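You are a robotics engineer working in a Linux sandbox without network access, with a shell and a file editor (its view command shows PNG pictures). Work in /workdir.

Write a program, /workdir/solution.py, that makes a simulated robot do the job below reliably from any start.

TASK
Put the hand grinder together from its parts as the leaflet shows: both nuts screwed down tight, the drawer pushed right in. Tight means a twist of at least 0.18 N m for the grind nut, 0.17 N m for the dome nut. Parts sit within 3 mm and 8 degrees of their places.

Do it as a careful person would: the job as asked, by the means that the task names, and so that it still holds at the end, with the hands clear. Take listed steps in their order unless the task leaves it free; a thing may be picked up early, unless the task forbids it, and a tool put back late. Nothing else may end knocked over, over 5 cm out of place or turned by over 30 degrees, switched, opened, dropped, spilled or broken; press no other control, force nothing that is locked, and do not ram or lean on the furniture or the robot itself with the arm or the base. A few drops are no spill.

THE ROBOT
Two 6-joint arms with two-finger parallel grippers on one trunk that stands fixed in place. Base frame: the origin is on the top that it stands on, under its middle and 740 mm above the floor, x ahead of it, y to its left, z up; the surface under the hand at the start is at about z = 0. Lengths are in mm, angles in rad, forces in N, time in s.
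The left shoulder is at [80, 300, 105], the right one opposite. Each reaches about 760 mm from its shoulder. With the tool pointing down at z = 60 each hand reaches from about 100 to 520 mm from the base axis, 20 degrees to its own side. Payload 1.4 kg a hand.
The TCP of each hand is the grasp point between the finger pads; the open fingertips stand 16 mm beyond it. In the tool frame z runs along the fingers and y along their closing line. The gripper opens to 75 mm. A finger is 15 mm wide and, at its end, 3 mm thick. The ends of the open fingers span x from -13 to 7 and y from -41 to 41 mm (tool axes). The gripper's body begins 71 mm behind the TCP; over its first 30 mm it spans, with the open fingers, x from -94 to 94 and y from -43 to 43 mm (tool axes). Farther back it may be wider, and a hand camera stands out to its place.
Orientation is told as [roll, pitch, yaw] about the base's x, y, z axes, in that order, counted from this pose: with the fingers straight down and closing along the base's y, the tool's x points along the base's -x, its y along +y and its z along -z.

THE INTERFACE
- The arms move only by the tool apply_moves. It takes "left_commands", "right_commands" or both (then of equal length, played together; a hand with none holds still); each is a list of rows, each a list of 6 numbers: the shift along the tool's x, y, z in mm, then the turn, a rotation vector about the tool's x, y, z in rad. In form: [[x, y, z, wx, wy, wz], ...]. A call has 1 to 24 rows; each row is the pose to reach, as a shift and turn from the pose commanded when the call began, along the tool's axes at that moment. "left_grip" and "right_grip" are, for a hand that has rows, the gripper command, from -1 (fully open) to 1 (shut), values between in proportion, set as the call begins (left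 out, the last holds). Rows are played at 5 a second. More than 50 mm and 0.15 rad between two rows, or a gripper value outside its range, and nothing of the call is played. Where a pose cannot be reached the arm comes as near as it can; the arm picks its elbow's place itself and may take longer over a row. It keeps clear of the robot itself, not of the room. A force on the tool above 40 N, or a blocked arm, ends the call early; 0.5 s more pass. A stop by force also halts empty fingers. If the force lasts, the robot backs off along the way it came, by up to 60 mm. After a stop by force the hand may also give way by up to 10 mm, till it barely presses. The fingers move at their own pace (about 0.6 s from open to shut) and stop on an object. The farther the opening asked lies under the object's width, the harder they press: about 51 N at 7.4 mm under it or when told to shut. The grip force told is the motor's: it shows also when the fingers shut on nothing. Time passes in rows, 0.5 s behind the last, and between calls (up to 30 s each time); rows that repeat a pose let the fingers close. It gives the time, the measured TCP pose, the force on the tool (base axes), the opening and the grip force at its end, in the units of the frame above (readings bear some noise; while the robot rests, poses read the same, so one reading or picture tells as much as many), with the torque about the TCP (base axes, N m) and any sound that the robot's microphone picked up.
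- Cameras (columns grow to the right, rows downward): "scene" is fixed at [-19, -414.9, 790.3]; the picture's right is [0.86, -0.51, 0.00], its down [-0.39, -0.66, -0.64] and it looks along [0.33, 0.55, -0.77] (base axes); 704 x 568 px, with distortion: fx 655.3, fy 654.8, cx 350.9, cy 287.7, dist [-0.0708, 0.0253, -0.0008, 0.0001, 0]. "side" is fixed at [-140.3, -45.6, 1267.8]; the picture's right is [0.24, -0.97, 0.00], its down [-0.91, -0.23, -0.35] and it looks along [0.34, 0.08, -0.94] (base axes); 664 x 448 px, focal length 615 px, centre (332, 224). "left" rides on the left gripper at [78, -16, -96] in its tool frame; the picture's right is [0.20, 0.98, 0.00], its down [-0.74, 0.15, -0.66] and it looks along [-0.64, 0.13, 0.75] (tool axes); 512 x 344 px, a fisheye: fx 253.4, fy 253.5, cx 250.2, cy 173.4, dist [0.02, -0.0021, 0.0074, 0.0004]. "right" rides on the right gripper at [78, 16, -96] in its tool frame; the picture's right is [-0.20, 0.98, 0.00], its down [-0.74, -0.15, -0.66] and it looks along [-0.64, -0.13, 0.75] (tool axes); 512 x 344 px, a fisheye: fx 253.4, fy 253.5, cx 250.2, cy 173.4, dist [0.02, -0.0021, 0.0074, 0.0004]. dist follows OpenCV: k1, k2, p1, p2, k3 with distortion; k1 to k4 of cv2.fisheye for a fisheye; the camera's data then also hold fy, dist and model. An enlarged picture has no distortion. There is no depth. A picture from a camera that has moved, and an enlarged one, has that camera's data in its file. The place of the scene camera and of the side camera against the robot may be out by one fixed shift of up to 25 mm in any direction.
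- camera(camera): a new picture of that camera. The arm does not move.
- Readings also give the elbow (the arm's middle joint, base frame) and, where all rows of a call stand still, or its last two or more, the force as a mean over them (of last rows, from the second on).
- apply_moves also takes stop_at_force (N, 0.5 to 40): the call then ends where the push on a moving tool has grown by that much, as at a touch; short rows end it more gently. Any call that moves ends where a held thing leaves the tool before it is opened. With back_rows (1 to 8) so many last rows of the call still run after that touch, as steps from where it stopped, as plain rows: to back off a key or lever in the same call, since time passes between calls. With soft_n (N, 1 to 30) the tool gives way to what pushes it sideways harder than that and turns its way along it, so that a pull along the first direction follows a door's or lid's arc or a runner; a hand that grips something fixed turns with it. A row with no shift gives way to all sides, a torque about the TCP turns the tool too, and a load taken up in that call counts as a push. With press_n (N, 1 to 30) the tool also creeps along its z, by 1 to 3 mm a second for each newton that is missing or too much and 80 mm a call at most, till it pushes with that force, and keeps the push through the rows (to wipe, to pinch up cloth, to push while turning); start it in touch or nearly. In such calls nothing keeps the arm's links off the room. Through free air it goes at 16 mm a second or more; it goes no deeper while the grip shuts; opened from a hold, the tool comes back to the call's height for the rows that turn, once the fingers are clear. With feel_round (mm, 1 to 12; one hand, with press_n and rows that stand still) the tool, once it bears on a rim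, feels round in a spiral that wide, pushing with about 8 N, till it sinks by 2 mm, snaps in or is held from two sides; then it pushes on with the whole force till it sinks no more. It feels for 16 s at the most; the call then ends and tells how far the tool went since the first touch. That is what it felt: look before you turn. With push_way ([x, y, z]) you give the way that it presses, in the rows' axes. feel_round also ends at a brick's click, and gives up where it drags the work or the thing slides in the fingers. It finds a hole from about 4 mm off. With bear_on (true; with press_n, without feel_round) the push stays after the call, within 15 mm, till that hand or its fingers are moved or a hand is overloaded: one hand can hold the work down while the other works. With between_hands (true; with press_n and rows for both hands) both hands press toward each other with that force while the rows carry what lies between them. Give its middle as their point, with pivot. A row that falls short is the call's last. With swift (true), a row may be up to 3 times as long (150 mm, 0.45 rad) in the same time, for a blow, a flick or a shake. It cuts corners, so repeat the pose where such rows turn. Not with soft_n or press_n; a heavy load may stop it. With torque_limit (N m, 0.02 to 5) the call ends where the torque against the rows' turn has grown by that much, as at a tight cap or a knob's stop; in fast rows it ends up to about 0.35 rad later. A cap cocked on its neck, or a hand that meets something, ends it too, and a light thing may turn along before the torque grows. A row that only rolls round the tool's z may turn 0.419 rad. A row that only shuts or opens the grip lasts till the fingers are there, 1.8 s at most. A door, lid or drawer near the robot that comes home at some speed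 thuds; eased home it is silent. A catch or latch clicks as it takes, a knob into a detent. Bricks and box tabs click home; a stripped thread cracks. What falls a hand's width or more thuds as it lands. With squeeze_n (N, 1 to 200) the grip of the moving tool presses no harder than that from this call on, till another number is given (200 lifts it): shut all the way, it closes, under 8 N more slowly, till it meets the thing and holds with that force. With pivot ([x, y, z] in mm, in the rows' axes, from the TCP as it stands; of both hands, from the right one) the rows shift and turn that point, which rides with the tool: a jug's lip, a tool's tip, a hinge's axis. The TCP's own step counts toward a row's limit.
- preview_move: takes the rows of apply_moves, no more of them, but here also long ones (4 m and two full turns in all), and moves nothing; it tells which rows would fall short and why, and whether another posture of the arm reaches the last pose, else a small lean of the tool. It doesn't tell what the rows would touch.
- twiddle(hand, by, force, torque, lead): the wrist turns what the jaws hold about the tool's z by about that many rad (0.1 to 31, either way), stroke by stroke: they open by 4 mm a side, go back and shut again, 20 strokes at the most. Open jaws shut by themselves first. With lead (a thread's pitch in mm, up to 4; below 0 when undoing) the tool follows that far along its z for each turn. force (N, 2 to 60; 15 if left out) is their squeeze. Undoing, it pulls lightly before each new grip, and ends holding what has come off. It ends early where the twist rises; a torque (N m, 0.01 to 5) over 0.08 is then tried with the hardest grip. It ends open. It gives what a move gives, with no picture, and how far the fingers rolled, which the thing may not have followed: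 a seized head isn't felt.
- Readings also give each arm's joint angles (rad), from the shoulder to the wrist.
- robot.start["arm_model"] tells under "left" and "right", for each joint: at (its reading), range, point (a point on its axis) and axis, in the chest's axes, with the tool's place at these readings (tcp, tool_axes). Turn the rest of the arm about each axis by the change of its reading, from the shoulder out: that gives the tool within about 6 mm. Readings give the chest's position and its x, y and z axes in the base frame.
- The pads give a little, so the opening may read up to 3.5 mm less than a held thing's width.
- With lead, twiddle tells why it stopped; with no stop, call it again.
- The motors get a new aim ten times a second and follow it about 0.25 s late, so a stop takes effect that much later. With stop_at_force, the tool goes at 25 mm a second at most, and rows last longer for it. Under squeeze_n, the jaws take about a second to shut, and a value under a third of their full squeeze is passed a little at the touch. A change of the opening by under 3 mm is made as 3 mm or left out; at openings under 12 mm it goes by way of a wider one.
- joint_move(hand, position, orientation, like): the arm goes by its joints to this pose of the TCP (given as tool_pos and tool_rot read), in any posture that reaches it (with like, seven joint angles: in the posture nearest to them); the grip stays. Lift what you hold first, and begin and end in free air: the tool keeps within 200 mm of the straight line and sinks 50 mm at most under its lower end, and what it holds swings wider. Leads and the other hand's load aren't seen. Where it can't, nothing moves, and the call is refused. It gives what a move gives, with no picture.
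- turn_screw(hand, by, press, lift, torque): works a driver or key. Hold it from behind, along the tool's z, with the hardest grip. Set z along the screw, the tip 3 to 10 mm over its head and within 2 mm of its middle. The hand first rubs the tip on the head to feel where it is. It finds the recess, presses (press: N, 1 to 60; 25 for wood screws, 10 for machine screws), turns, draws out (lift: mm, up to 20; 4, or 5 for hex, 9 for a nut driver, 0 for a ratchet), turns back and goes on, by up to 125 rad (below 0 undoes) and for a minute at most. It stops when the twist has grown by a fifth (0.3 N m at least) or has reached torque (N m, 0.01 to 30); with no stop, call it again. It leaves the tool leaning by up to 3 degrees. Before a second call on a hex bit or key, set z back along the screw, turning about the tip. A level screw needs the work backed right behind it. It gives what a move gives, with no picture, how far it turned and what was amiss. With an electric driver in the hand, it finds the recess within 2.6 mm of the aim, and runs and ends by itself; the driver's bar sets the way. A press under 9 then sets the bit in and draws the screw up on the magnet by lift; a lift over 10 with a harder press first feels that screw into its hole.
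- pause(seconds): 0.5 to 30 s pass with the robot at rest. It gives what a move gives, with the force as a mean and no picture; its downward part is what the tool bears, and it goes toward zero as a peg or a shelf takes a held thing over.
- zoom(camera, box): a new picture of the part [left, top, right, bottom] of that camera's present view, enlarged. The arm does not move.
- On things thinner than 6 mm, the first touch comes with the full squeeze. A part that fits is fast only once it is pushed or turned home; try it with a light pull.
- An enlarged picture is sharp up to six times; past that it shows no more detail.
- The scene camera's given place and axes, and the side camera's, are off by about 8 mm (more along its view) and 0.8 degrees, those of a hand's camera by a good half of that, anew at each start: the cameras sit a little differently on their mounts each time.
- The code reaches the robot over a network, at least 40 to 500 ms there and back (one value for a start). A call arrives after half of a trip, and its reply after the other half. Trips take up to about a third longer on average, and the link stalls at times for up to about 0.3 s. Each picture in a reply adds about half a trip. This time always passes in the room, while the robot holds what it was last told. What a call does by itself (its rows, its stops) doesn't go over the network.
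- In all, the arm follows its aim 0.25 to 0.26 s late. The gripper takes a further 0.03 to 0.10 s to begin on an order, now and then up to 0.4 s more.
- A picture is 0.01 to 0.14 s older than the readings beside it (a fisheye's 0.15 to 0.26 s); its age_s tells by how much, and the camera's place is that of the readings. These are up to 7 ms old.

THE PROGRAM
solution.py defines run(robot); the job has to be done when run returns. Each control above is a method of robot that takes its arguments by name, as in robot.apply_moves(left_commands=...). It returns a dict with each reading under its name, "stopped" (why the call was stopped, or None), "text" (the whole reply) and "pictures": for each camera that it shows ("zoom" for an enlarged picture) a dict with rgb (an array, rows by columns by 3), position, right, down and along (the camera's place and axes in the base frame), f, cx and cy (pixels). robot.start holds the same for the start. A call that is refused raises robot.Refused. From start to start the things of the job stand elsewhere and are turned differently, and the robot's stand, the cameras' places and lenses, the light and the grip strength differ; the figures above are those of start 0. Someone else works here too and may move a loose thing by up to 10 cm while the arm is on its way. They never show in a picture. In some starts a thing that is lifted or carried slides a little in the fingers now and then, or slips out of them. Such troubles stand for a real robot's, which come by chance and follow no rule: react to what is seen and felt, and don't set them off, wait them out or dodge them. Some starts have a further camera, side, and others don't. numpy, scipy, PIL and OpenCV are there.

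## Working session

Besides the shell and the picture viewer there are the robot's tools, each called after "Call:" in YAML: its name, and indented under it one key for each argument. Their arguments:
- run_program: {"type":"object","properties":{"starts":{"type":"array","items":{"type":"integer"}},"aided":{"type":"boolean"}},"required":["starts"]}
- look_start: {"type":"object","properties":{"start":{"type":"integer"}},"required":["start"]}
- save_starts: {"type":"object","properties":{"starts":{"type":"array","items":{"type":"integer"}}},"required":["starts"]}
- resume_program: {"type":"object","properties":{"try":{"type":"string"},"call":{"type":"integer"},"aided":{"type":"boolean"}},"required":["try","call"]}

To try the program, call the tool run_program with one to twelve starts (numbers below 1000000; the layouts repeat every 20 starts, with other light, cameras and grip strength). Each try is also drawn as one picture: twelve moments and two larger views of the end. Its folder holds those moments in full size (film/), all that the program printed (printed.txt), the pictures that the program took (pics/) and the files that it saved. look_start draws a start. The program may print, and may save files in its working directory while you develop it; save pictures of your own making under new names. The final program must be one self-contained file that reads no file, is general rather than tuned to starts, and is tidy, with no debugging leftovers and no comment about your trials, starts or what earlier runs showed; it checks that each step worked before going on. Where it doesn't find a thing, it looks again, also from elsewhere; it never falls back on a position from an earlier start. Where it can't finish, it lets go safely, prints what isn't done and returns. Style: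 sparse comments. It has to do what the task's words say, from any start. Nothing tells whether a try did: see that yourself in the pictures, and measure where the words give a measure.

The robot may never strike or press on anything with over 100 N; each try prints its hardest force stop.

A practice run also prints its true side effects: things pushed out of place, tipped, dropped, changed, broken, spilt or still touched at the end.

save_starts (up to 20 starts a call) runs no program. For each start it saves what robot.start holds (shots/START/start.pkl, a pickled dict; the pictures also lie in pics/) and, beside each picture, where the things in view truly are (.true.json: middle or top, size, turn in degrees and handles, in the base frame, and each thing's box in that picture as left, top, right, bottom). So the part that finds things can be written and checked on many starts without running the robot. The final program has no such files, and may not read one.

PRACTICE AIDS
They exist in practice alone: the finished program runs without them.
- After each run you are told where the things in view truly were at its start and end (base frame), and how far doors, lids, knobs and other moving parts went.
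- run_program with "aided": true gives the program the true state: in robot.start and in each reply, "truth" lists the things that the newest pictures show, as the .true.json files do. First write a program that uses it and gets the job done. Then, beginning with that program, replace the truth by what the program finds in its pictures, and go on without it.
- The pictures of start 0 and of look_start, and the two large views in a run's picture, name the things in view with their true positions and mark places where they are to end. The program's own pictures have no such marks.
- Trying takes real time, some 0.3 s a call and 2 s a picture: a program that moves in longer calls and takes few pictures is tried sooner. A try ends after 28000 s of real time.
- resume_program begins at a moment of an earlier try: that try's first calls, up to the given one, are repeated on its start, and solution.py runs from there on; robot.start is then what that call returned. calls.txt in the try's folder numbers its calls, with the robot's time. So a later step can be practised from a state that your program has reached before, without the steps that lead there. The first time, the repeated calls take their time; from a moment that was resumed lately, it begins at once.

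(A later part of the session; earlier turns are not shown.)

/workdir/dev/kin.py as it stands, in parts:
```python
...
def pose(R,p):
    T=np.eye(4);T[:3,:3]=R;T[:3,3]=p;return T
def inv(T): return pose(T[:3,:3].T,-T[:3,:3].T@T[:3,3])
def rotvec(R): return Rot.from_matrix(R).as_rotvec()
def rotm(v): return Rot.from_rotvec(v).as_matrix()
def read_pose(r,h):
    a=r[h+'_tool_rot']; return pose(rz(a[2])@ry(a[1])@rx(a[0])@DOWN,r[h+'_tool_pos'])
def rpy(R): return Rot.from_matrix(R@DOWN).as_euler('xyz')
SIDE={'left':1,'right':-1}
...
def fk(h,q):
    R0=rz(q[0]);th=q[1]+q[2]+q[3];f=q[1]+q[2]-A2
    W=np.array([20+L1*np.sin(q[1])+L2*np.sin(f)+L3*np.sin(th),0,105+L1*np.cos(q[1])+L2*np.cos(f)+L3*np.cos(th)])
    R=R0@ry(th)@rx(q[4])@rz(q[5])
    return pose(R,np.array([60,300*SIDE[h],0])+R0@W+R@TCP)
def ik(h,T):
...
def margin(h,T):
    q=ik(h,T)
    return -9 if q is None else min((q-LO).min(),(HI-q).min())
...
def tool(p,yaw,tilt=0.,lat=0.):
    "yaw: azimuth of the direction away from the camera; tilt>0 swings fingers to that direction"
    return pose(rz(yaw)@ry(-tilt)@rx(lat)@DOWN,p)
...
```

```bash
cd /workdir/dev; cat > arm.py <<'EOF'
from kin import *
import pickle
np.set_printoptions(precision=3,suppress=True,linewidth=200)
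class Arm:
    def __init__(s,robot,h):
        s.robot,s.h=robot,h;s.r=robot.start;s.cmd=s.T.copy()
    @property
    def T(s): return read_pose(s.r,s.h)
    def home(s):
        T=s.T;p=T[:3,3]+[0,0,10];y=rpy(T[:3,:3])[2]
        s.r=s.robot.joint_move(hand=s.h,position=list(p),orientation=[0,0,y]);s.cmd=tool(p,y)
    def play(s,Ts,grip=None,**kw):
        for i in range(0,len(Ts),24):
            ch=Ts[i:i+24];rows=[]
            for T in ch:
                D=inv(s.cmd)@T;rows.append([float(x) for x in list(D[:3,3])+list(rotvec(D[:3,:3]))])
            a={s.h+'_commands':rows}
            if grip is not None: a[s.h+'_grip']=grip
            s.r=s.robot.apply_moves(**a,**kw);s.cmd=ch[-1]
            ex=[l for l in s.r['text'].split('\n') if not l.startswith(('t:','left_','right_','chest','left joints','right joints'))]
            if s.r['stopped'] or ex: print('   !!',s.r['stopped'],ex)
            if s.r['stopped']: return False
        return True
    def goj(s,T,step=40,**kw):
        q0,q1=ik(s.h,s.cmd),ik(s.h,T)
        assert margin(s.h,T)>0,(q1,)
        for n in range(1,200):
            Ts=[s.cmd]+[fk(s.h,q0+(q1-q0)*(k+1)/n) for k in range(n)]
            D=[inv(a)@b for a,b in zip(Ts,Ts[1:])]
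            if all(np.linalg.norm(d[:3,3])<step and np.linalg.norm(rotvec(d[:3,:3]))<.14 for d in D): break
        return s.play(Ts[1:],**kw)
    def gol(s,T,step=20,hold=0,**kw):
        A=s.cmd;w=rotvec(A[:3,:3].T@T[:3,:3]);d=T[:3,3]-A[:3,3]
        n=int(max(np.linalg.norm(d)/step,np.linalg.norm(w)/.12))+1
        return s.play([pose(A[:3,:3]@rotm(w*(k+1)/n),A[:3,3]+d*(k+1)/n) for k in range(n)]+[T]*hold,**kw)
    def err(s):
        T=s.T;return T[:3,3]-s.cmd[:3,3],np.degrees(rotvec(T[:3,:3]@s.cmd[:3,:3].T))
    def show(s,tag=''):
        r=s.r;h=s.h
        print(tag,'t',r['t'],'pos',np.array(r[h+'_tool_pos']),'err',*[e.round(1) for e in s.err()],'F',r[h+'_ft_force'],'Tq',r[h+'_wrist_torque'],'w',r[h+'_width'],r[h+'_grip_force'])
EOF
cat > /workdir/solution.py <<'EOF'
import sys; sys.path.insert(0,'/workdir/dev')
from arm import *
def run(robot):
    log=[]
    def pic(a,tag,zooms=()):
        a.r=robot.pause(seconds=0.5); a.show(tag)
        r=robot.camera(camera=a.h); log.append((tag,a.h,a.cmd,{k:v for k,v in r.items()}))
        for b in zooms:
            r=robot.zoom(camera=a.h,box=b); log.append((tag+'z',a.h,a.cmd,{k:v for k,v in r.items()}))
    L=Arm(robot,'left');R=Arm(robot,'right')
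    for a,sg in ((L,1),(R,-1)):
        a.home();a.show('home')
        home=a.cmd.copy()
        a.goj(tool([380,300*sg,270],0,.7))
        B=np.array([384,21,0]);az=np.arctan2(21-300*sg,384-60);u=np.array([np.cos(az),np.sin(az),0])
        for k,(d,z,t,dy) in enumerate([(0,260,.55,0),(0,215,.45,0),(60,215,.35,0),(60,215,.45,.6),(60,215,.45,-.6),(0,215,.9,0),(110,150,.1,0),(110,150,.3,0)]):
            a.goj(tool(B-d*u+[0,0,z],az+dy,t))
            pic(a,f'{a.h}{k}',[[100,0,400,200]])
        a.goj(tool(B-110*u+[0,0,240],az,.5))
        a.goj(tool([380,300*sg,270],0,.7)); a.goj(home); a.r=robot.pause(seconds=0.5);a.show('home')
    a=L
    for d in [[1,0,0]]*4+[[-1,0,0]]*6+[[0,1,0]]*5+[[0,-1,0]]*8+[[0,0,-1]]*8+[[0,0,1]]*10:
        T=a.cmd.copy();T[:3,3]+=d;a.gol(T,hold=1);a.show(str(d))
    pickle.dump(log,open('log.pkl','wb'))
EOF
```

```text
(no output)
```

Call:
run_program:
  starts: [5]

```text
start 5: the program crashed; ended at 38 s after 40 calls; force stops 0; side effects: none; picture: runs/004_start5/film.png
truly, at the start (base frame, mm): hand grinder body middle [384.0, 21.0, 93.0], turned -85.0 degrees; cone burr middle [331.0, 252.0, 21.0], turned -78.0 degrees; ring burr middle [249.0, 7.0, 20.0], turned 43.0 degrees; copper hopper middle [424.0, 227.0, 36.0], turned -85.0 degrees; lock ring middle [311.0, 120.0, 15.0], turned 36.0 degrees; hand grinder crank middle [313.0, -190.0, 28.0], turned 81.0 degrees; hand grinder drawer middle [431.0, -141.0, 31.0], turned -85.0 degrees; grind nut middle [255.0, -92.0, 15.0], turned -85.0 degrees; dome nut middle [228.0, -182.0, 20.0], turned 118.0 degrees; green staff t-shirt middle [349.0, 478.0, 40.0], its own corners (two of the hem, then the upper outer ends) [[426.0, 378.0, 2.0], [228.0, 478.0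, 2.0], [236.0, 462.0, 19.0], [401.0, 486.0, 1.0]], the middle of its top edge [270.0, 524.0, 11.0], 14% lying open; grinder parts board middle [346.0, 17.0, 5.0], turned -85.0 degrees; grinder leaflet middle [623.0, 18.0, 133.0], turned -83.0 degrees
truly, at the end (base frame, mm): hand grinder body middle [384.0, 21.0, 93.0], turned -85.0 degrees; cone burr middle [331.0, 252.0, 21.0], turned -78.0 degrees; ring burr middle [249.0, 7.0, 20.0], turned 43.0 degrees; copper hopper middle [424.0, 227.0, 36.0], turned -85.0 degrees; lock ring middle [311.0, 120.0, 15.0], turned 36.0 degrees; hand grinder crank middle [313.0, -190.0, 28.0], turned 81.0 degrees; hand grinder drawer middle [431.0, -141.0, 31.0], turned -85.0 degrees; grind nut middle [255.0, -92.0, 15.0], turned -85.0 degrees; dome nut middle [228.0, -182.0, 20.0], turned 118.0 degrees; green staff t-shirt middle [349.0, 478.0, 40.0], its own corners (two of the hem, then the upper outer ends) [[426.0, 378.0, 2.0], [228.0, 478.0, 2.0], [236.0, 462.0, 19.0], [401.0, 486.0, 1.0]], the middle of its top edge [270.0, 524.0, 11.0], 14% lying open; grinder parts board middle [346.0, 17.0, 5.0], turned -85.0 degrees; grinder leaflet middle [623.0, 18.0, 133.0], turned -83.0 degrees; label roll middle [784.0, 391.0, 189.0], turned 97.0 degrees; label printer cover middle [782.0, 496.0, 246.0], turned to -0.0 degrees (shut 0.0, open 100.0)
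truly, parts that move: label printer cover turns from 0 (shut) to 100 (open) degrees: -0 at the start, -0 to -0 on the way, -0 at the end
home t 0.8 pos [397.4 296.1 126.3] err [ 0.4 -0.5 -2.6] [-0.3  0.5  0. ] F [-2.8, -0.5, -2.5] Tq [-0.01, -0.05, 0.03] w 75.0 0.0
left0 t 6.1 pos [383.9  22.6 258.6] err [-0.1  1.6 -1.4] [ 0.1  0.1 -0.3] F [-1.6, 2.2, -1.9] Tq [0.0, 0.01, -0.02] w 75.0 0.1
left1 t 8.9 pos [383.2  21.5 215. ] err [-0.8  0.5  0. ] [ 0.  -0.2 -0. ] F [-0.9, 0.5, -1.7] Tq [-0.03, -0.01, 0.0] w 75.0 0.1
left2 t 11.5 pos [340.6  59.1 213. ] err [ 2.1 -1.1 -2. ] [ 0.  -0.2 -0. ] F [1.5, -1.3, 2.3] Tq [0.03, -0.07, -0.02] w 75.0 0.1
left3 t 14.8 pos [338.6  60.4 213.5] err [ 0.1  0.2 -1.5] [ 0.2  0.5 -0.4] F [1.5, 0.1, -0.4] Tq [-0.04, 0.04, -0.01] w 75.0 0.1
left4 t 18.9 pos [338.   59.9 213.7] err [-0.5 -0.3 -1.3] [0.4 0.3 0.1] F [0.7, -1.1, 0.1] Tq [0.04, 0.02, 0.02] w 75.0 0.1
left5 t 22.3 pos [385.   21.9 214.4] err [ 1.   0.9 -0.6] [ 0.1  0.3 -0.6] F [1.6, 0.0, 1.4] Tq [0.02, 0.03, -0.03] w 75.0 0.0
left6 t 25.8 pos [301.5  94.4 150.1] err [0.9 1.6 0.1] [ 0.2 -0.4 -0.1] F [-0.9, 1.5, -1.2] Tq [0.02, -0.02, -0.03] w 75.0 0.0
left7 t 28.4 pos [302.3  92.7 149.4] err [ 1.7 -0.1 -0.6] [0.2 0.4 0. ] F [2.0, -0.7, 1.5] Tq [0.02, -0.01, 0.0] w 75.0 0.1
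home t 35.0 pos [396.4 298.8 129.6] err [-0.6  2.2  0.7] [ 0.1 -0.3 -0.1] F [-0.3, -0.1, -0.4] Tq [0.02, 0.01, 0.0] w 75.0 0.0
home t 35.9 pos [ 397.6 -296.7  125.6] err [-0.3 -0.5 -3. ] [ 0.2  0.6 -0.1] F [-5.3, 1.7, -2.9] Tq [0.06, -0.05, -0.05] w 75.0 0.2
Traceback (most recent call last):
  File "solution.py", line 17, in run
    a.goj(tool(B-d*u+[0,0,z],az+dy,t))
    ~~~~~^^^^^^^^^^^^^^^^^^^^^^^^^^^^^
  File "/workdir/dev/arm.py", line 26, in goj
    assert margin(s.h,T)>0,(q1,)
           ^^^^^^^^^^^^^^^
AssertionError: (None,)
```

```bash
cd /workdir; cat > dev/mont.py <<'EOF'
import sys
from PIL import Image, ImageDraw
def mont(files,out,cols=3,scale=1.0):
    ims=[Image.open(f).convert('RGB') if isinstance(f,str) else Image.fromarray(f) for f in files]
    ims=[i.resize((int(i.width*scale),int(i.height*scale)),Image.LANCZOS) for i in ims]
    w=max(i.width for i in ims);h=max(i.height for i in ims)
    W=Image.new('RGB',(w*min(cols,len(ims)),h*((len(ims)+cols-1)//cols)))
    for j,(im,f) in enumerate(zip(ims,files)):
        ImageDraw.Draw(im).text((3,3),f.split('/')[-1][:-4] if isinstance(f,str) else str(j),fill=(0,255,0))
        W.paste(im,((j%cols)*w,(j//cols)*h))
    W.save(out)
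if __name__=='__main__':
    mont(sys.argv[3:],'/workdir/pics/m.png',int(sys.argv[1]),float(sys.argv[2]))
EOF
ls runs/004_start5/pics | grep png | tr '\n' ' '; python3 dev/mont.py 3 1 $(ls runs/004_start5/pics/*left.png | tail -8) runs/004_start5/pics/$(ls runs/004_start5/pics | grep zoom.png | tail -2 | head -1); cat runs/004_start5/pics/$(ls runs/004_start5/pics | grep zoom.json | tail -1)
```

```text
000_left.png 000_right.png 000_scene.png 000_side.png 006_left.png 007_zoom.png 010_left.png 011_zoom.png 015_left.png 016_zoom.png 019_left.png 020_zoom.png 024_left.png 025_zoom.png 028_left.png 029_zoom.png 033_left.png 034_zoom.png 037_left.png 038_zoom.png {"position": [214.5, 147.0, 219.3], "right": [0.4915, 0.8688, -0.0593], "down": [0.4916, -0.2207, 0.8424], "along": [0.7188, -0.4432, -0.5357], "f": 318.0, "cx": 256.3, "cy": 384.9, "age_s": 0.239}
```

View /workdir/pics/m.png

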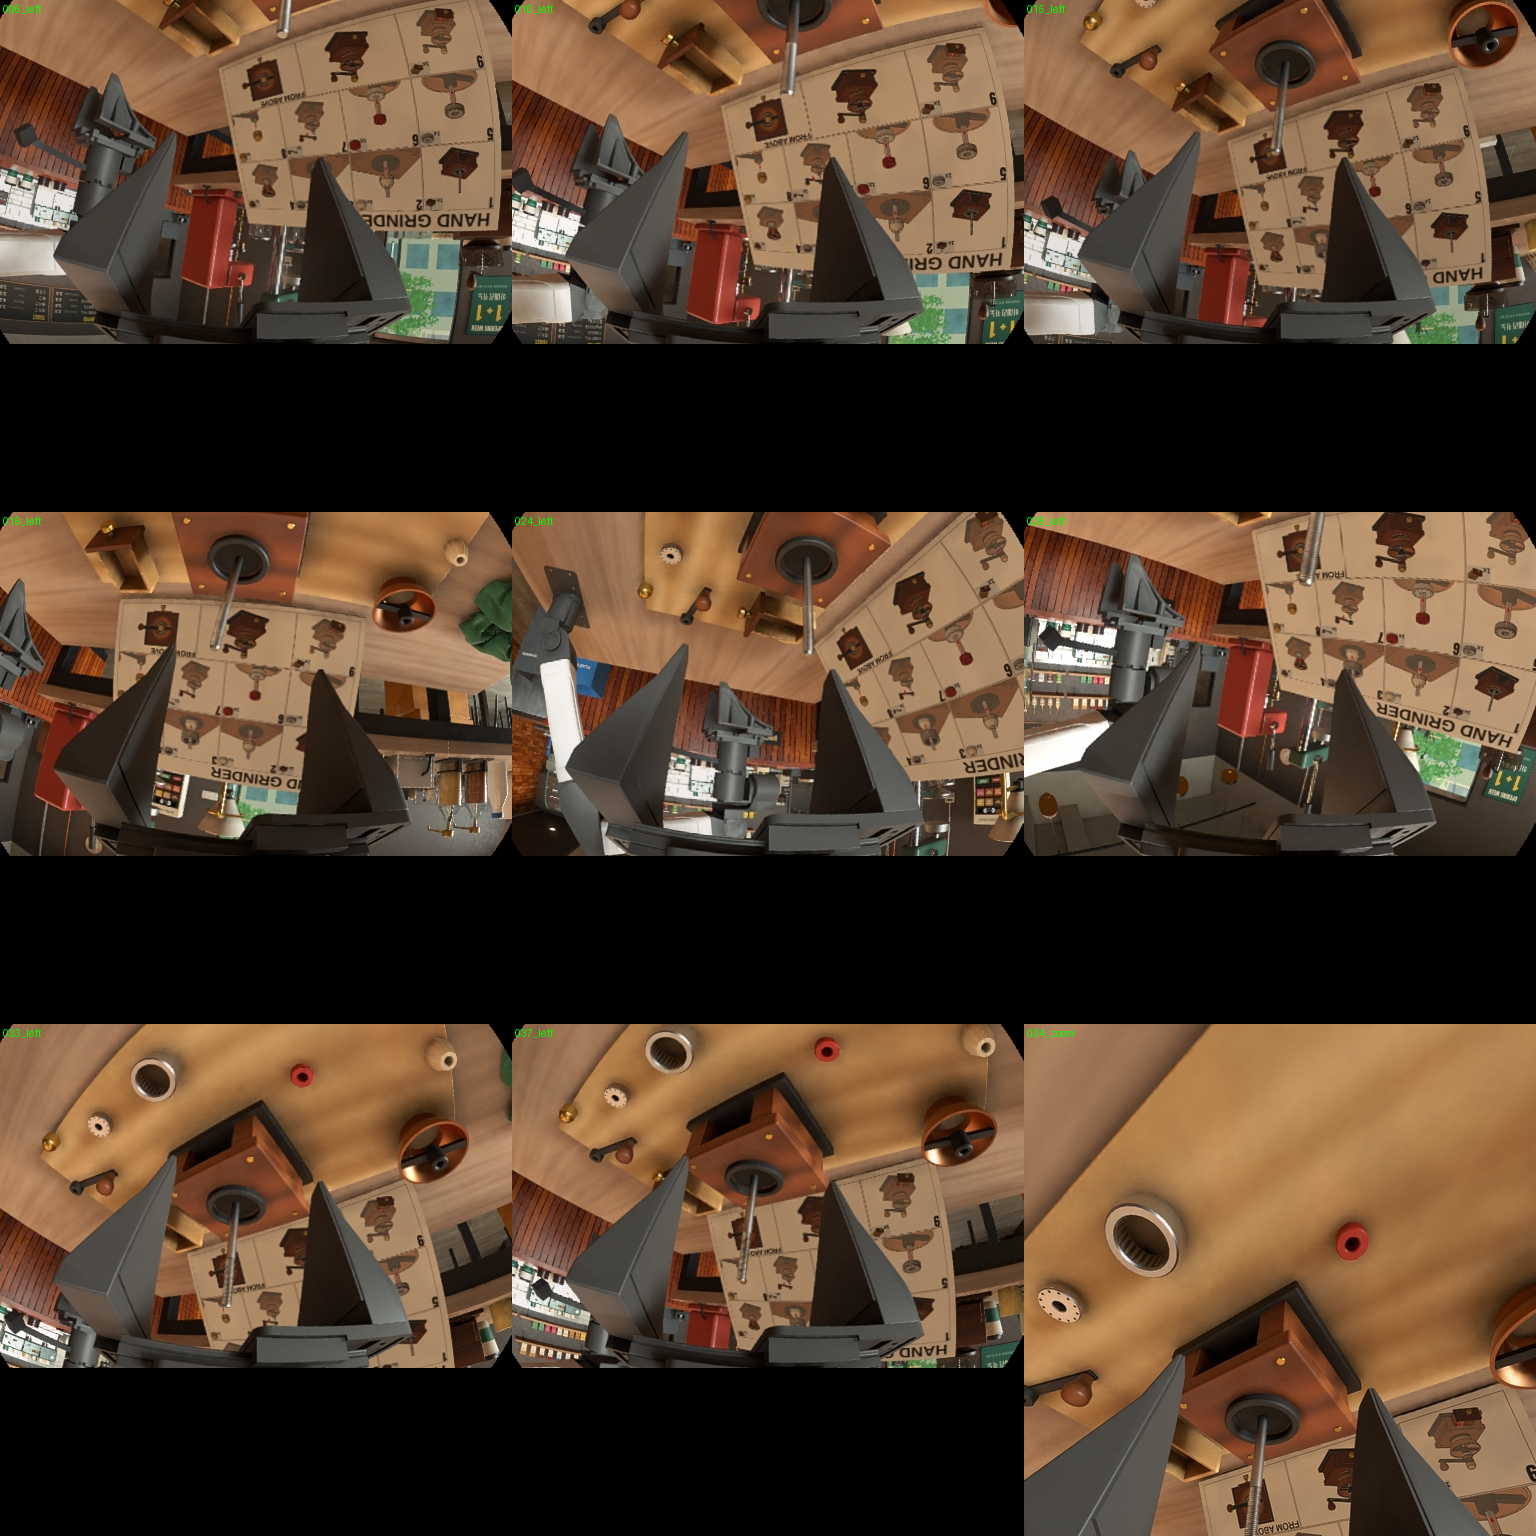

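```bash
cd /workdir/dev
cat > aid.py <<'EOF'
from arm import *
NAMES=dict(body='hand grinder body',cone='cone burr',ring='ring burr',hopper='copper hopper',lock='lock ring',crank='hand grinder crank',drawer='hand grinder drawer',nut='grind nut',dome='dome nut')
def tr(a,n,fresh=False):
    if fresh or not any(o['name']==NAMES[n] for o in a.r.get('truth',[])):
        a.r=a.robot.camera(camera='side')
    for o in a.r['truth']:
        if o['name']==NAMES[n]: return o
def C(a,n,fresh=False): return np.array(tr(a,n,fresh)['centre'])
def st(a,n,fresh=False):
    o=tr(a,n,fresh);return (n,o['centre'],o['yaw'],o['tilt']) if o else (n,None)
def azim(h,p): return np.arctan2(p[1]-300*SIDE[h],p[0]-60)
def grip_of(w): return float(np.clip(1-2*w/75,-1,1))
def shift(a,d,**kw):
    T=a.cmd.copy();T[:3,3]+=d;return a.gol(T,**kw)
def settle(a,p,n=2):
    for _ in range(n): shift(a,np.array(p)-a.T[:3,3],hold=2)
def zoom_at(robot,cam,p,half=60):
    P=robot.start['pictures'][cam] if 'pictures' in robot.start and cam in robot.start['pictures'] else zoom_at.c[cam]
    d=np.array(p)-P['position'];z=d@P['along'];u=P['cx']+P['f']*(d@P['right'])/z;v=P['cy']+P['f']*(d@P['down'])/z
    return robot.zoom(camera=cam,box=[int(u-half),int(v-half*.75),int(u+half),int(v+half*.75)])
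zoom_at.c=pickle.load(open('/workdir/shots/5/start.pkl','rb'))['pictures']
EOF
cat > /workdir/solution.py <<'EOF'
import sys; sys.path.insert(0,'/workdir/dev')
from aid import *
def run(robot):
    a=Arm(robot,'left');B=C(a,'body');c=C(a,'cone');a.home()
    T=.6
    a.goj(tool(c+[0,0,90],azim('left',c),T),grip=grip_of(55)); a.show('pre'); print(st(a,'cone'))
    a.r=robot.camera(camera='left')
    a.gol(tool([c[0],c[1],45],azim('left',c),T),hold=2);a.r=robot.camera(camera='left')
    a.gol(tool([c[0],c[1],20],azim('left',c),T),step=5,stop_at_force=8); a.show('down')
    a.cmd=a.T.copy();shift(a,[0,0,2],hold=2);a.show('up')
    a.r=robot.camera(camera='left')
    a.gol(a.cmd,hold=5,grip=1,squeeze_n=25);a.show('grip');print(st(a,'cone'))
    shift(a,[0,0,60],hold=2);a.show('lift');print(st(a,'cone'),st(a,'cone',True))
    a.r=robot.camera(camera='left')
    a.goj(tool([c[0],c[1],215],azim('left',c),T))
    a.goj(tool([B[0],B[1],215],azim('left',B),T));a.r=robot.pause(seconds=.5);a.show('over');print(st(a,'cone',True))
    for i in range(3):
        shift(a,[B[0],B[1],192]-C(a,'cone',True),hold=2);a.show('servo')
    print(st(a,'cone',True))
    robot.zoom(camera='left',box=[170,60,330,220]);zoom_at(robot,'scene',[B[0],B[1],176])
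    for i in range(9):
        ok=shift(a,[0,0,-12],step=4,stop_at_force=10);a.show('down');print(st(a,'cone',True),st(a,'body'))
        if not ok: break
    zoom_at(robot,'scene',[B[0],B[1],130])
EOF
```

```text
(no output)
```

Call:
run_program:
  starts: [5]
  aided: true

```text
start 5: the program ran to its end; ended at 40 s after 44 calls; force stops 0; side effects: boxmill cone is still touched; picture: runs/005_start5/film.png
truly, at the start (base frame, mm): hand grinder body middle [384.0, 21.0, 93.0], turned -85.0 degrees; cone burr middle [331.0, 252.0, 21.0], turned -78.0 degrees; ring burr middle [249.0, 7.0, 20.0], turned 43.0 degrees; copper hopper middle [424.0, 227.0, 36.0], turned -85.0 degrees; lock ring middle [311.0, 120.0, 15.0], turned 36.0 degrees; hand grinder crank middle [313.0, -190.0, 28.0], turned 81.0 degrees; hand grinder drawer middle [431.0, -141.0, 31.0], turned -85.0 degrees; grind nut middle [255.0, -92.0, 15.0], turned -85.0 degrees; dome nut middle [228.0, -182.0, 20.0], turned 118.0 degrees; green staff t-shirt middle [349.0, 478.0, 40.0], its own corners (two of the hem, then the upper outer ends) [[426.0, 378.0, 2.0], [228.0, 478.0, 2.0], [236.0, 462.0, 19.0], [401.0, 486.0, 1.0]], the middle of its top edge [270.0, 524.0, 11.0], 14% lying open; grinder parts board middle [346.0, 17.0, 5.0], turned -85.0 degrees; grinder leaflet middle [623.0, 18.0, 133.0], turned -83.0 degrees
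truly, at the end (base frame, mm): hand grinder body middle [384.0, 21.0, 93.0], turned -85.0 degrees; cone burr middle [400.0, 17.0, 104.0], turned -112.0 degrees; ring burr middle [249.0, 7.0, 20.0], turned 43.0 degrees; copper hopper middle [424.0, 227.0, 36.0], turned -85.0 degrees; lock ring middle [311.0, 120.0, 15.0], turned 36.0 degrees; hand grinder crank middle [313.0, -190.0, 28.0], turned 81.0 degrees; hand grinder drawer middle [431.0, -141.0, 31.0], turned -85.0 degrees; grind nut middle [255.0, -92.0, 15.0], turned -85.0 degrees; dome nut middle [228.0, -182.0, 20.0], turned 118.0 degrees; grinder parts board middle [346.0, 17.0, 5.0], turned -85.0 degrees; grinder leaflet middle [623.0, 18.0, 133.0], turned -83.0 degrees
0, 77.0], -78.0, 1)
over t 18.6 pos [381.4  24.8 212.6] err [-2.6  3.8 -2.4] [0.3 0.5 0. ] F [-1.1, 0.4, -0.9] Tq [-0.02, 0.06, -0.02] w 26.9 24.5
('cone', [376.0, 14.0, 209.0], -109.0, 1)
servo t 20.5 pos [391.5  29.8 193.8] err [-0.5  1.8 -4.2] [0.6 0.5 0.3] F [0.6, -1.7, 0.9] Tq [0.03, 0.03, 0.05] w 26.9 24.0
servo t 22.0 pos [389.   32.  193.8] err [-1.   1.  -5.2] [0.6 0.5 0.2] F [1.1, -1.8, 1.1] Tq [0.04, -0.01, 0.07] w 26.9 24.1
servo t 23.5 pos [390.2  33.3 194.4] err [-0.8  1.3 -5.6] [0.6 0.5 0.2] F [0.6, -0.8, 0.1] Tq [-0.02, 0.03, 0.04] w 26.9 24.5
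('cone', [384.0, 22.0, 191.0], -109.0, 1)
down t 25.6 pos [391.2  32.4 189.2] err [0.2 0.4 1.2] [-0.1 -0.4  0.2] F [2.5, -1.8, 2.6] Tq [0.07, 0.07, 0.03] w 26.9 24.9
('cone', [385.0, 21.0, 187.0], -109.0, 1) ('body', [384.0, 21.0, 93.0], -85.0, 0)
down t 27.3 pos [392.8  30.6 188.4] err [ 1.8 -1.4 12.4] [-1.3 -1.8  0.2] F [1.7, -1.8, 6.1] Tq [0.08, 0.08, 0.01] w 26.9 24.1
('cone', [387.0, 19.0, 187.0], -110.0, 1) ('body', [384.0, 21.0, 93.0], -85.0, 0)
down t 29.0 pos [396.1  28.  186.2] err [ 5.1 -4.  22.2] [-2.7 -3.4  0.2] F [0.2, -0.9, 5.5] Tq [0.1, 0.08, 0.03] w 26.9 23.9
('cone', [391.0, 16.0, 186.0], -111.0, 4) ('body', [384.0, 21.0, 93.0], -85.0, 0)
down t 30.7 pos [402.5  24.6 166. ] err [11.5 -7.4 14. ] [-2.9 -3.8  0.3] F [3.7, -2.9, 2.2] Tq [-0.04, -0.01, 0.09] w 26.9 23.8
('cone', [398.0, 12.0, 166.0], -112.0, 12) ('body', [384.0, 21.0, 93.0], -85.0, 0)
down t 32.4 pos [402.6  25.  153.2] err [11.6 -7.  13.2] [-2.6 -3.8  0.4] F [2.1, -2.2, 1.5] Tq [-0.03, 0.01, 0.0] w 26.9 23.7
('cone', [399.0, 14.0, 154.0], -112.0, 12) ('body', [384.0, 21.0, 93.0], -85.0, 0)
down t 34.1 pos [402.3  25.1 140.1] err [11.3 -6.9 12.1] [-2.2 -3.4  0.3] F [1.7, -1.0, 2.0] Tq [-0.06, -0.06, 0.03] w 26.9 24.3
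('cone', [399.0, 14.0, 140.0], -112.0, 13) ('body', [384.0, 21.0, 93.0], -85.0, 0)
down t 35.7 pos [402.7  25.7 127. ] err [11.7 -6.3 11. ] [-2.2 -3.4  0.5] F [2.9, -0.7, 1.2] Tq [-0.1, -0.09, 0.02] w 26.9 24.4
('cone', [399.0, 15.0, 127.0], -112.0, 13) ('body', [384.0, 21.0, 93.0], -85.0, 0)
down t 37.4 pos [402.7  26.2 115.8] err [11.7 -5.8 11.8] [-2.2 -3.4  0.5] F [0.6, -0.4, 1.3] Tq [-0.05, -0.02, 0.01] w 26.9 24.4
('cone', [400.0, 16.0, 116.0], -112.0, 13) ('body', [384.0, 21.0, 93.0], -85.0, 0)
down t 39.1 pos [402.3  26.2 104.3] err [11.3 -5.8 12.3] [-2.1 -3.4  0.5] F [2.4, -1.5, 2.4] Tq [-0.05, -0.08, 0.01] w 26.9 24.2
('cone', [400.0, 17.0, 104.0], -112.0, 13) ('body', [384.0, 21.0, 93.0], -85.0, 0)
```

```bash
cd /workdir; head -12 runs/005_start5/printed.txt | cut -c1-220; ls runs/005_start5/pics | grep png | tr '\n' ' '; python3 dev/mont.py 3 1 $(ls runs/005_start5/pics/*left.png | tail -4) $(ls runs/005_start5/pics/*zoom.png | head -2)
```

```text
pre t 2.6 pos [332.2 252.1 111.3] err [1.2 0.1 0.3] [-0.3  0.1  0.2] F [4.8, -2.9, 2.9] Tq [0.03, 0.08, 0.07] w 55.0 0.0
('cone', [331.0, 252.0, 21.0], -78.0, 0)
down t 6.8 pos [330.6 251.   20.7] err [-0.4 -1.   0.7] [-0.1  0.2  0. ] F [-3.7, 2.0, -0.4] Tq [0.01, 0.03, -0.07] w 55.0 0.0
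up t 8.1 pos [330.3 251.5  20.6] err [-0.3  0.5 -2.1] [0. 0. 0.] F [0.3, 0.2, -1.4] Tq [0.02, -0.03, 0.0] w 55.0 0.0
grip t 11.5 pos [330.6 251.8  21.9] err [ 0.   0.8 -0.8] [ 0.1 -0.1  0.1] F [-0.1, 0.0, 0.8] Tq [-0.02, 0.03, 0.02] w 26.9 23.9
('cone', [330.0, 248.0, 21.0], -78.0, 0)
lift t 13.4 pos [328.5 251.9  78.4] err [-2.1  0.9 -4.3] [0.2 0.4 0.1] F [0.2, -0.3, -2.0] Tq [0.02, -0.02, 0.0] w 26.9 24.9
('cone', [328.0, 247.0, 77.0], -78.0, 1) ('cone', [328.0, 247.0, 77.0], -78.0, 1)
over t 18.6 pos [381.4  24.8 212.6] err [-2.6  3.8 -2.4] [0.3 0.5 0. ] F [-1.1, 0.4, -0.9] Tq [-0.02, 0.06, -0.02] w 26.9 24.5
('cone', [376.0, 14.0, 209.0], -109.0, 1)
servo t 20.5 pos [391.5  29.8 193.8] err [-0.5  1.8 -4.2] [0.6 0.5 0.3] F [0.6, -1.7, 0.9] Tq [0.03, 0.03, 0.05] w 26.9 24.0
servo t 22.0 pos [389.   32.  193.8] err [-1.   1.  -5.2] [0.6 0.5 0.2] F [1.1, -1.8, 1.1] Tq [0.04, -0.01, 0.07] w 26.9 24.1
000_left.png 000_right.png 000_scene.png 000_side.png 003_left.png 005_left.png 009_left.png 013_side.png 014_left.png 019_side.png 020_side.png 022_side.png 024_side.png 026_side.png 028_zoom.png 029_zoom.png 031_side.png 033_side.png 036_side.png 038_side.png 040_side.png 043_side.png 045_side.png 047_side.png 050_side.png 051_zoom.png 
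```

View /workdir/pics/m.png

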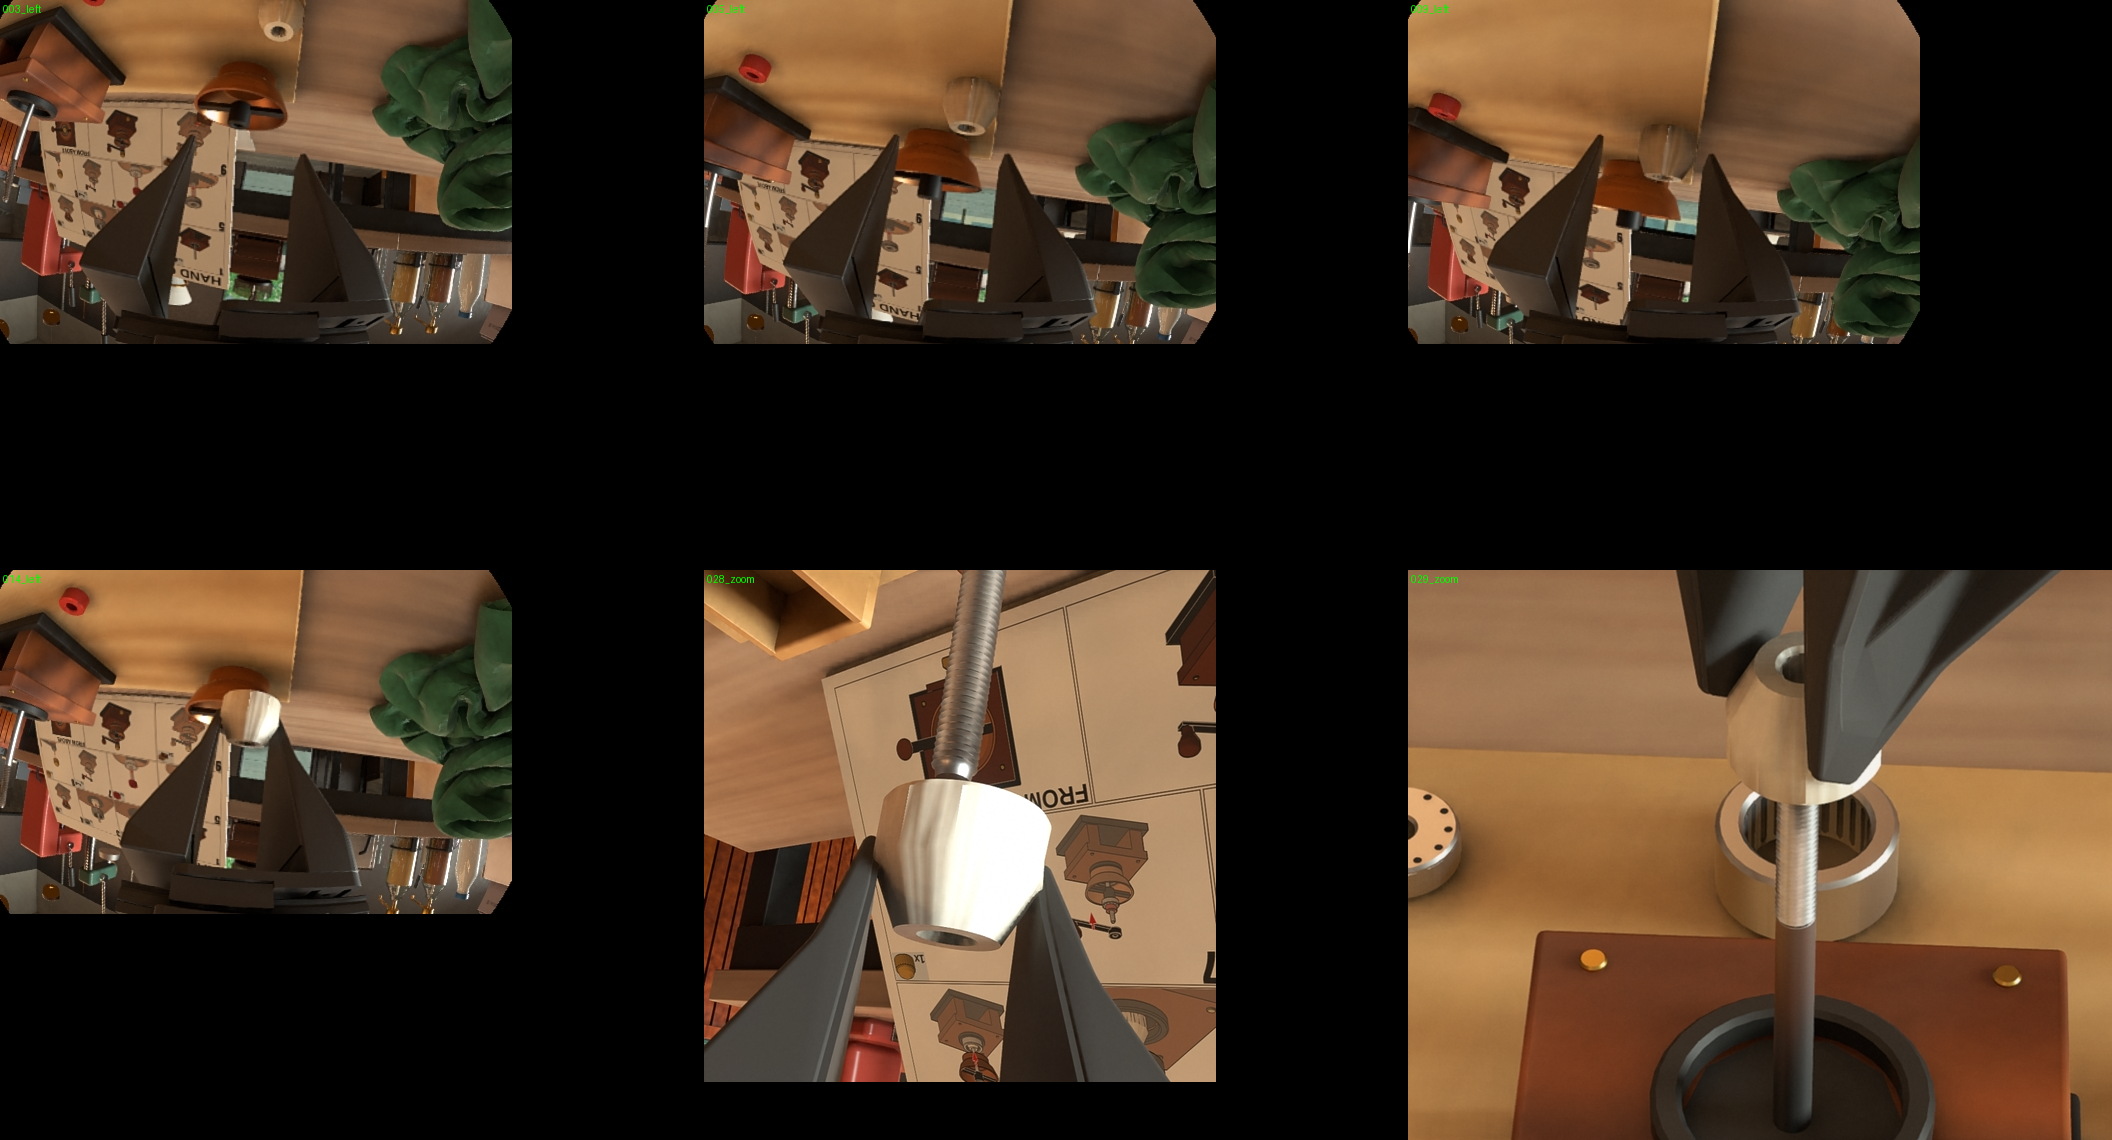

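```bash
cd /workdir; sed -n 18,30p runs/005_start5/calls.txt | cut -c1-200; cat > /workdir/solution.py <<'EOF'
import sys; sys.path.insert(0,'/workdir/dev')
from aid import *
def run(robot):
    a=Arm(robot,'left');B=np.array([384,21,0]);T=.6
    a.cmd=tool([391,32,200],azim('left',B),T)
    way=list(a.cmd[:3,:3].T@[0,0,-1])
    t0=a.r['t']
    a.gol(a.cmd,hold=3,press_n=6,feel_round=4,push_way=way);a.show('feel');print(st(a,'cone',True),st(a,'body'))
    print(a.r['text'])
    robot.zoom(camera='left',box=[170,60,330,220])
    a.r=robot.pause(seconds=1);a.show('pause')
    for i in range(9):
        ok=shift(a,[0,0,-12],step=4,stop_at_force=10);a.show('down');print(st(a,'cone',True),st(a,'body'))
        if not ok: break
    zoom_at(robot,'scene',[B[0],B[1],130])
EOF
```

```text
18 20.5 s apply_moves
19 20.6 s camera
20 22.0 s apply_moves
21 22.1 s camera
22 23.5 s apply_moves
23 23.6 s camera
24 23.9 s zoom
25 24.1 s zoom
26 25.6 s apply_moves
27 25.8 s camera
28 27.3 s apply_moves
29 27.4 s camera
30 29.0 s apply_moves
```

Call:
resume_program:
  try: "005_start5"
  call: 23
  aided: true

```text
start 5: the program ran to its end; ended at 47 s after 13 calls; force stops 0; side effects: boxmill cone is still touched; picture: runs/006_start5/film.png
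truly, at the start (base frame, mm): hand grinder body middle [384.0, 21.0, 93.0], turned -85.0 degrees; cone burr middle [331.0, 252.0, 21.0], turned -78.0 degrees; ring burr middle [249.0, 7.0, 20.0], turned 43.0 degrees; copper hopper middle [424.0, 227.0, 36.0], turned -85.0 degrees; lock ring middle [311.0, 120.0, 15.0], turned 36.0 degrees; hand grinder crank middle [313.0, -190.0, 28.0], turned 81.0 degrees; hand grinder drawer middle [431.0, -141.0, 31.0], turned -85.0 degrees; grind nut middle [255.0, -92.0, 15.0], turned -85.0 degrees; dome nut middle [228.0, -182.0, 20.0], turned 118.0 degrees; green staff t-shirt middle [349.0, 478.0, 40.0], its own corners (two of the hem, then the upper outer ends) [[426.0, 378.0, 2.0], [228.0, 478.0, 2.0], [236.0, 462.0, 19.0], [401.0, 486.0, 1.0]], the middle of its top edge [270.0, 524.0, 11.0], 14% lying open; grinder parts board middle [346.0, 17.0, 5.0], turned -85.0 degrees; grinder leaflet middle [623.0, 18.0, 133.0], turned -83.0 degrees
truly, at the end (base frame, mm): hand grinder body middle [384.0, 21.0, 93.0], turned -85.0 degrees; cone burr middle [401.0, 16.0, 97.0], turned -112.0 degrees; ring burr middle [249.0, 7.0, 20.0], turned 43.0 degrees; copper hopper middle [424.0, 227.0, 36.0], turned -85.0 degrees; lock ring middle [311.0, 120.0, 15.0], turned 36.0 degrees; hand grinder crank middle [313.0, -190.0, 28.0], turned 81.0 degrees; hand grinder drawer middle [431.0, -141.0, 31.0], turned -85.0 degrees; grind nut middle [255.0, -92.0, 15.0], turned -85.0 degrees; dome nut middle [228.0, -182.0, 20.0], turned 118.0 degrees; grinder parts board middle [346.0, 17.0, 5.0], turned -85.0 degrees; grinder leaflet middle [623.0, 18.0, 133.0], turned -83.0 degrees
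   !! None ['the left tool went since the first touch: [11.9, -2.6, -55.3]']
feel t 38.0 pos [403.4  27.5 132.6] err [ 12.4  -4.5 -67.4] [-2.3 -3.3  0.4] F [1.6, -2.0, 0.9] Tq [-0.08, -0.1, 0.04] w 26.9 23.5
('cone', [400.0, 16.0, 133.0], -112.0, 12) ('body', [384.0, 21.0, 93.0], -85.0, 0)
taken
pause t 40.1 pos [403.4  27.5 132.6] err [ 12.4  -4.5 -67.4] [-2.3 -3.3  0.4] F [0.6, -0.1, 0.4] Tq [-0.07, -0.08, 0.0] w 26.9 24.3
down t 41.5 pos [403.7  28.5 120.3] err [ 12.7  -3.5 -67.7] [-2.2 -3.2  0.4] F [2.7, -1.2, 2.5] Tq [0.02, 0.04, 0.03] w 26.9 23.8
('cone', [400.0, 17.0, 120.0], -112.0, 12) ('body', [384.0, 21.0, 93.0], -85.0, 0)
down t 43.2 pos [403.3  27.8 108.9] err [ 12.3  -4.2 -67.1] [-2.2 -3.2  0.4] F [1.4, -0.5, 2.6] Tq [0.0, 0.06, 0.02] w 26.9 24.0
('cone', [400.0, 17.0, 109.0], -112.0, 12) ('body', [384.0, 21.0, 93.0], -85.0, 0)
down t 44.9 pos [403.4  27.8  97. ] err [ 12.4  -4.2 -67. ] [-2.3 -3.2  0.3] F [1.9, -1.2, 1.6] Tq [-0.09, -0.07, 0.03] w 26.9 24.2
('cone', [400.0, 17.0, 97.0], -112.0, 12) ('body', [384.0, 21.0, 93.0], -85.0, 0)
   !! stopped in row 4 (left hand): the force on the tool changed by as much as was asked; the commanded pose now lies on the row's line, as far along as the tool got ["stopped in row 4 (left hand): the force on the tool changed by as much as was asked; the commanded pose now lies on the row's line, as far along as the tool got"]
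down t 46.8 pos [405.   26.2  96.8] err [ 14.   -5.8 -55.2] [-3.1 -3.8  0.3] F [-0.2, 0.1, 0.4] Tq [-0.03, -0.06, 0.01] w 26.9 24.4
('cone', [401.0, 16.0, 97.0], -112.0, 11) ('body', [384.0, 21.0, 93.0], -85.0, 0)
```

```bash
cd /workdir
cat > /workdir/solution.py <<'EOF'
import sys; sys.path.insert(0,'/workdir/dev')
from aid import *
def run(robot):
    a=Arm(robot,'left');B=np.array([380.5,20.7,0]);T=.6
    a.cmd=tool([391,32,200],azim('left',B),T)
    shift(a,[-3,0,0],hold=2)
    for i in range(3):
        shift(a,.7*([B[0],B[1],189]-C(a,'cone')),hold=2);a.show('servo');print(st(a,'cone'))
    robot.zoom(camera='left',box=[170,60,330,220])
    for i in range(4):
        ok=shift(a,[0,0,-3],step=2,hold=1);a.show('down');print(st(a,'cone'),st(a,'body'))
    robot.zoom(camera='left',box=[170,60,330,220])
    for i in range(9):
        ok=shift(a,[0,0,-12],step=4,stop_at_force=10);a.show('down');print(st(a,'cone'),st(a,'body'))
        if not ok: break
    zoom_at(robot,'scene',[B[0],B[1],110])
EOF
```

```text
(no output)
```

Call:
resume_program:
  try: "005_start5"
  call: 23
  aided: true

```text
start 5: the program ran to its end; ended at 48 s after 20 calls; force stops 0; side effects: boxmill cone is still touched; picture: runs/007_start5/film.png
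truly, at the start (base frame, mm): hand grinder body middle [384.0, 21.0, 93.0], turned -85.0 degrees; cone burr middle [331.0, 252.0, 21.0], turned -78.0 degrees; ring burr middle [249.0, 7.0, 20.0], turned 43.0 degrees; copper hopper middle [424.0, 227.0, 36.0], turned -85.0 degrees; lock ring middle [311.0, 120.0, 15.0], turned 36.0 degrees; hand grinder crank middle [313.0, -190.0, 28.0], turned 81.0 degrees; hand grinder drawer middle [431.0, -141.0, 31.0], turned -85.0 degrees; grind nut middle [255.0, -92.0, 15.0], turned -85.0 degrees; dome nut middle [228.0, -182.0, 20.0], turned 118.0 degrees; green staff t-shirt middle [349.0, 478.0, 40.0], its own corners (two of the hem, then the upper outer ends) [[426.0, 378.0, 2.0], [228.0, 478.0, 2.0], [236.0, 462.0, 19.0], [401.0, 486.0, 1.0]], the middle of its top edge [270.0, 524.0, 11.0], 14% lying open; grinder parts board middle [346.0, 17.0, 5.0], turned -85.0 degrees; grinder leaflet middle [623.0, 18.0, 133.0], turned -83.0 degrees
truly, at the end (base frame, mm): hand grinder body middle [384.0, 21.0, 93.0], turned -85.0 degrees; cone burr middle [380.0, 21.0, 86.0], turned -110.0 degrees; ring burr middle [249.0, 7.0, 20.0], turned 43.0 degrees; copper hopper middle [424.0, 227.0, 36.0], turned -85.0 degrees; lock ring middle [311.0, 120.0, 15.0], turned 36.0 degrees; hand grinder crank middle [313.0, -190.0, 28.0], turned 81.0 degrees; hand grinder drawer middle [431.0, -141.0, 31.0], turned -85.0 degrees; grind nut middle [255.0, -92.0, 15.0], turned -85.0 degrees; dome nut middle [228.0, -182.0, 20.0], turned 118.0 degrees; grinder parts board middle [346.0, 17.0, 5.0], turned -85.0 degrees; grinder leaflet middle [623.0, 18.0, 133.0], turned -83.0 degrees
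26.9 24.1
('cone', [380.0, 20.0, 179.0], -109.0, 1) ('body', [384.0, 21.0, 93.0], -85.0, 0)
down t 34.0 pos [384.8  30.7 178.9] err [-0.8  2.1 -4.9] [0.5 0.6 0.3] F [1.2, -0.2, -0.4] Tq [0.02, 0.09, -0.05] w 26.9 23.9
('cone', [380.0, 20.0, 176.0], -109.0, 1) ('body', [384.0, 21.0, 93.0], -85.0, 0)
down t 35.6 pos [384.4  30.5 165.9] err [-1.2  1.9 -5.9] [0.5 0.6 0.3] F [3.7, -2.1, 2.1] Tq [0.08, 0.05, -0.01] w 26.9 24.2
('cone', [380.0, 20.0, 163.0], -109.0, 1) ('body', [384.0, 21.0, 93.0], -85.0, 0)
down t 37.1 pos [384.7  30.2 156.7] err [-0.9  1.6 -3.1] [0.5 0.5 0.3] F [2.6, -1.9, 0.9] Tq [0.01, 0.05, -0.05] w 26.9 24.6
('cone', [380.0, 20.0, 154.0], -109.0, 1) ('body', [384.0, 21.0, 93.0], -85.0, 0)
down t 38.6 pos [385.5  31.2 144.9] err [-0.1  2.6 -2.9] [0.3 0.3 0.4] F [5.1, -3.8, 1.6] Tq [0.09, 0.09, 0.01] w 26.9 24.9
('cone', [380.0, 20.0, 142.0], -109.0, 1) ('body', [384.0, 21.0, 93.0], -85.0, 0)
down t 40.0 pos [384.6  30.5 133.5] err [-0.9  1.9 -2.3] [0.4 0.3 0.3] F [3.1, -1.9, 1.8] Tq [0.04, 0.09, 0.0] w 26.9 24.1
('cone', [380.0, 20.0, 131.0], -109.0, 1) ('body', [384.0, 21.0, 93.0], -85.0, 0)
down t 41.5 pos [384.8  30.6 122.9] err [-0.8  2.  -0.9] [0.3 0.2 0.5] F [1.3, -1.0, 0.8] Tq [0.04, 0.06, 0.02] w 26.9 23.8
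('cone', [380.0, 20.0, 120.0], -109.0, 1) ('body', [384.0, 21.0, 93.0], -85.0, 0)
down t 43.0 pos [384.9  30.9 111.1] err [-0.7  2.3 -0.7] [ 0.1 -0.   0.5] F [-0.5, 0.2, 1.0] Tq [-0.01, -0.01, 0.02] w 26.9 24.3
('cone', [380.0, 20.0, 108.0], -109.0, 1) ('body', [384.0, 21.0, 93.0], -85.0, 0)
down t 44.4 pos [384.6  30.4  99.6] err [-0.9  1.8 -0.2] [ 0.1 -0.   0.5] F [-2.2, 1.5, -0.7] Tq [0.0, 0.05, -0.03] w 26.9 23.9
('cone', [380.0, 20.0, 97.0], -109.0, 1) ('body', [384.0, 21.0, 93.0], -85.0, 0)
down t 45.9 pos [384.7  30.7  89.3] err [-0.9  2.1  1.5] [-0.  -0.1  0.4] F [0.6, 0.0, 0.2] Tq [0.03, 0.02, 0.01] w 26.9 24.9
('cone', [380.0, 20.0, 87.0], -109.0, 1) ('body', [384.0, 21.0, 93.0], -85.0, 0)
   !! stopped in row 4 (left hand): the force on the tool changed by as much as was asked; the commanded pose now lies on the row's line, as far along as the tool got ["stopped in row 4 (left hand): the force on the tool changed by as much as was asked; the commanded pose now lies on the row's line, as far along as the tool got"]
down t 47.5 pos [384.4  30.5  88.9] err [-1.2  1.9 13.1] [-0.  -0.3  0.5] F [-1.2, 0.9, -0.8] Tq [0.08, 0.06, -0.01] w 26.9 24.0
('cone', [380.0, 21.0, 86.0], -110.0, 0) ('body', [384.0, 21.0, 93.0], -85.0, 0)
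```

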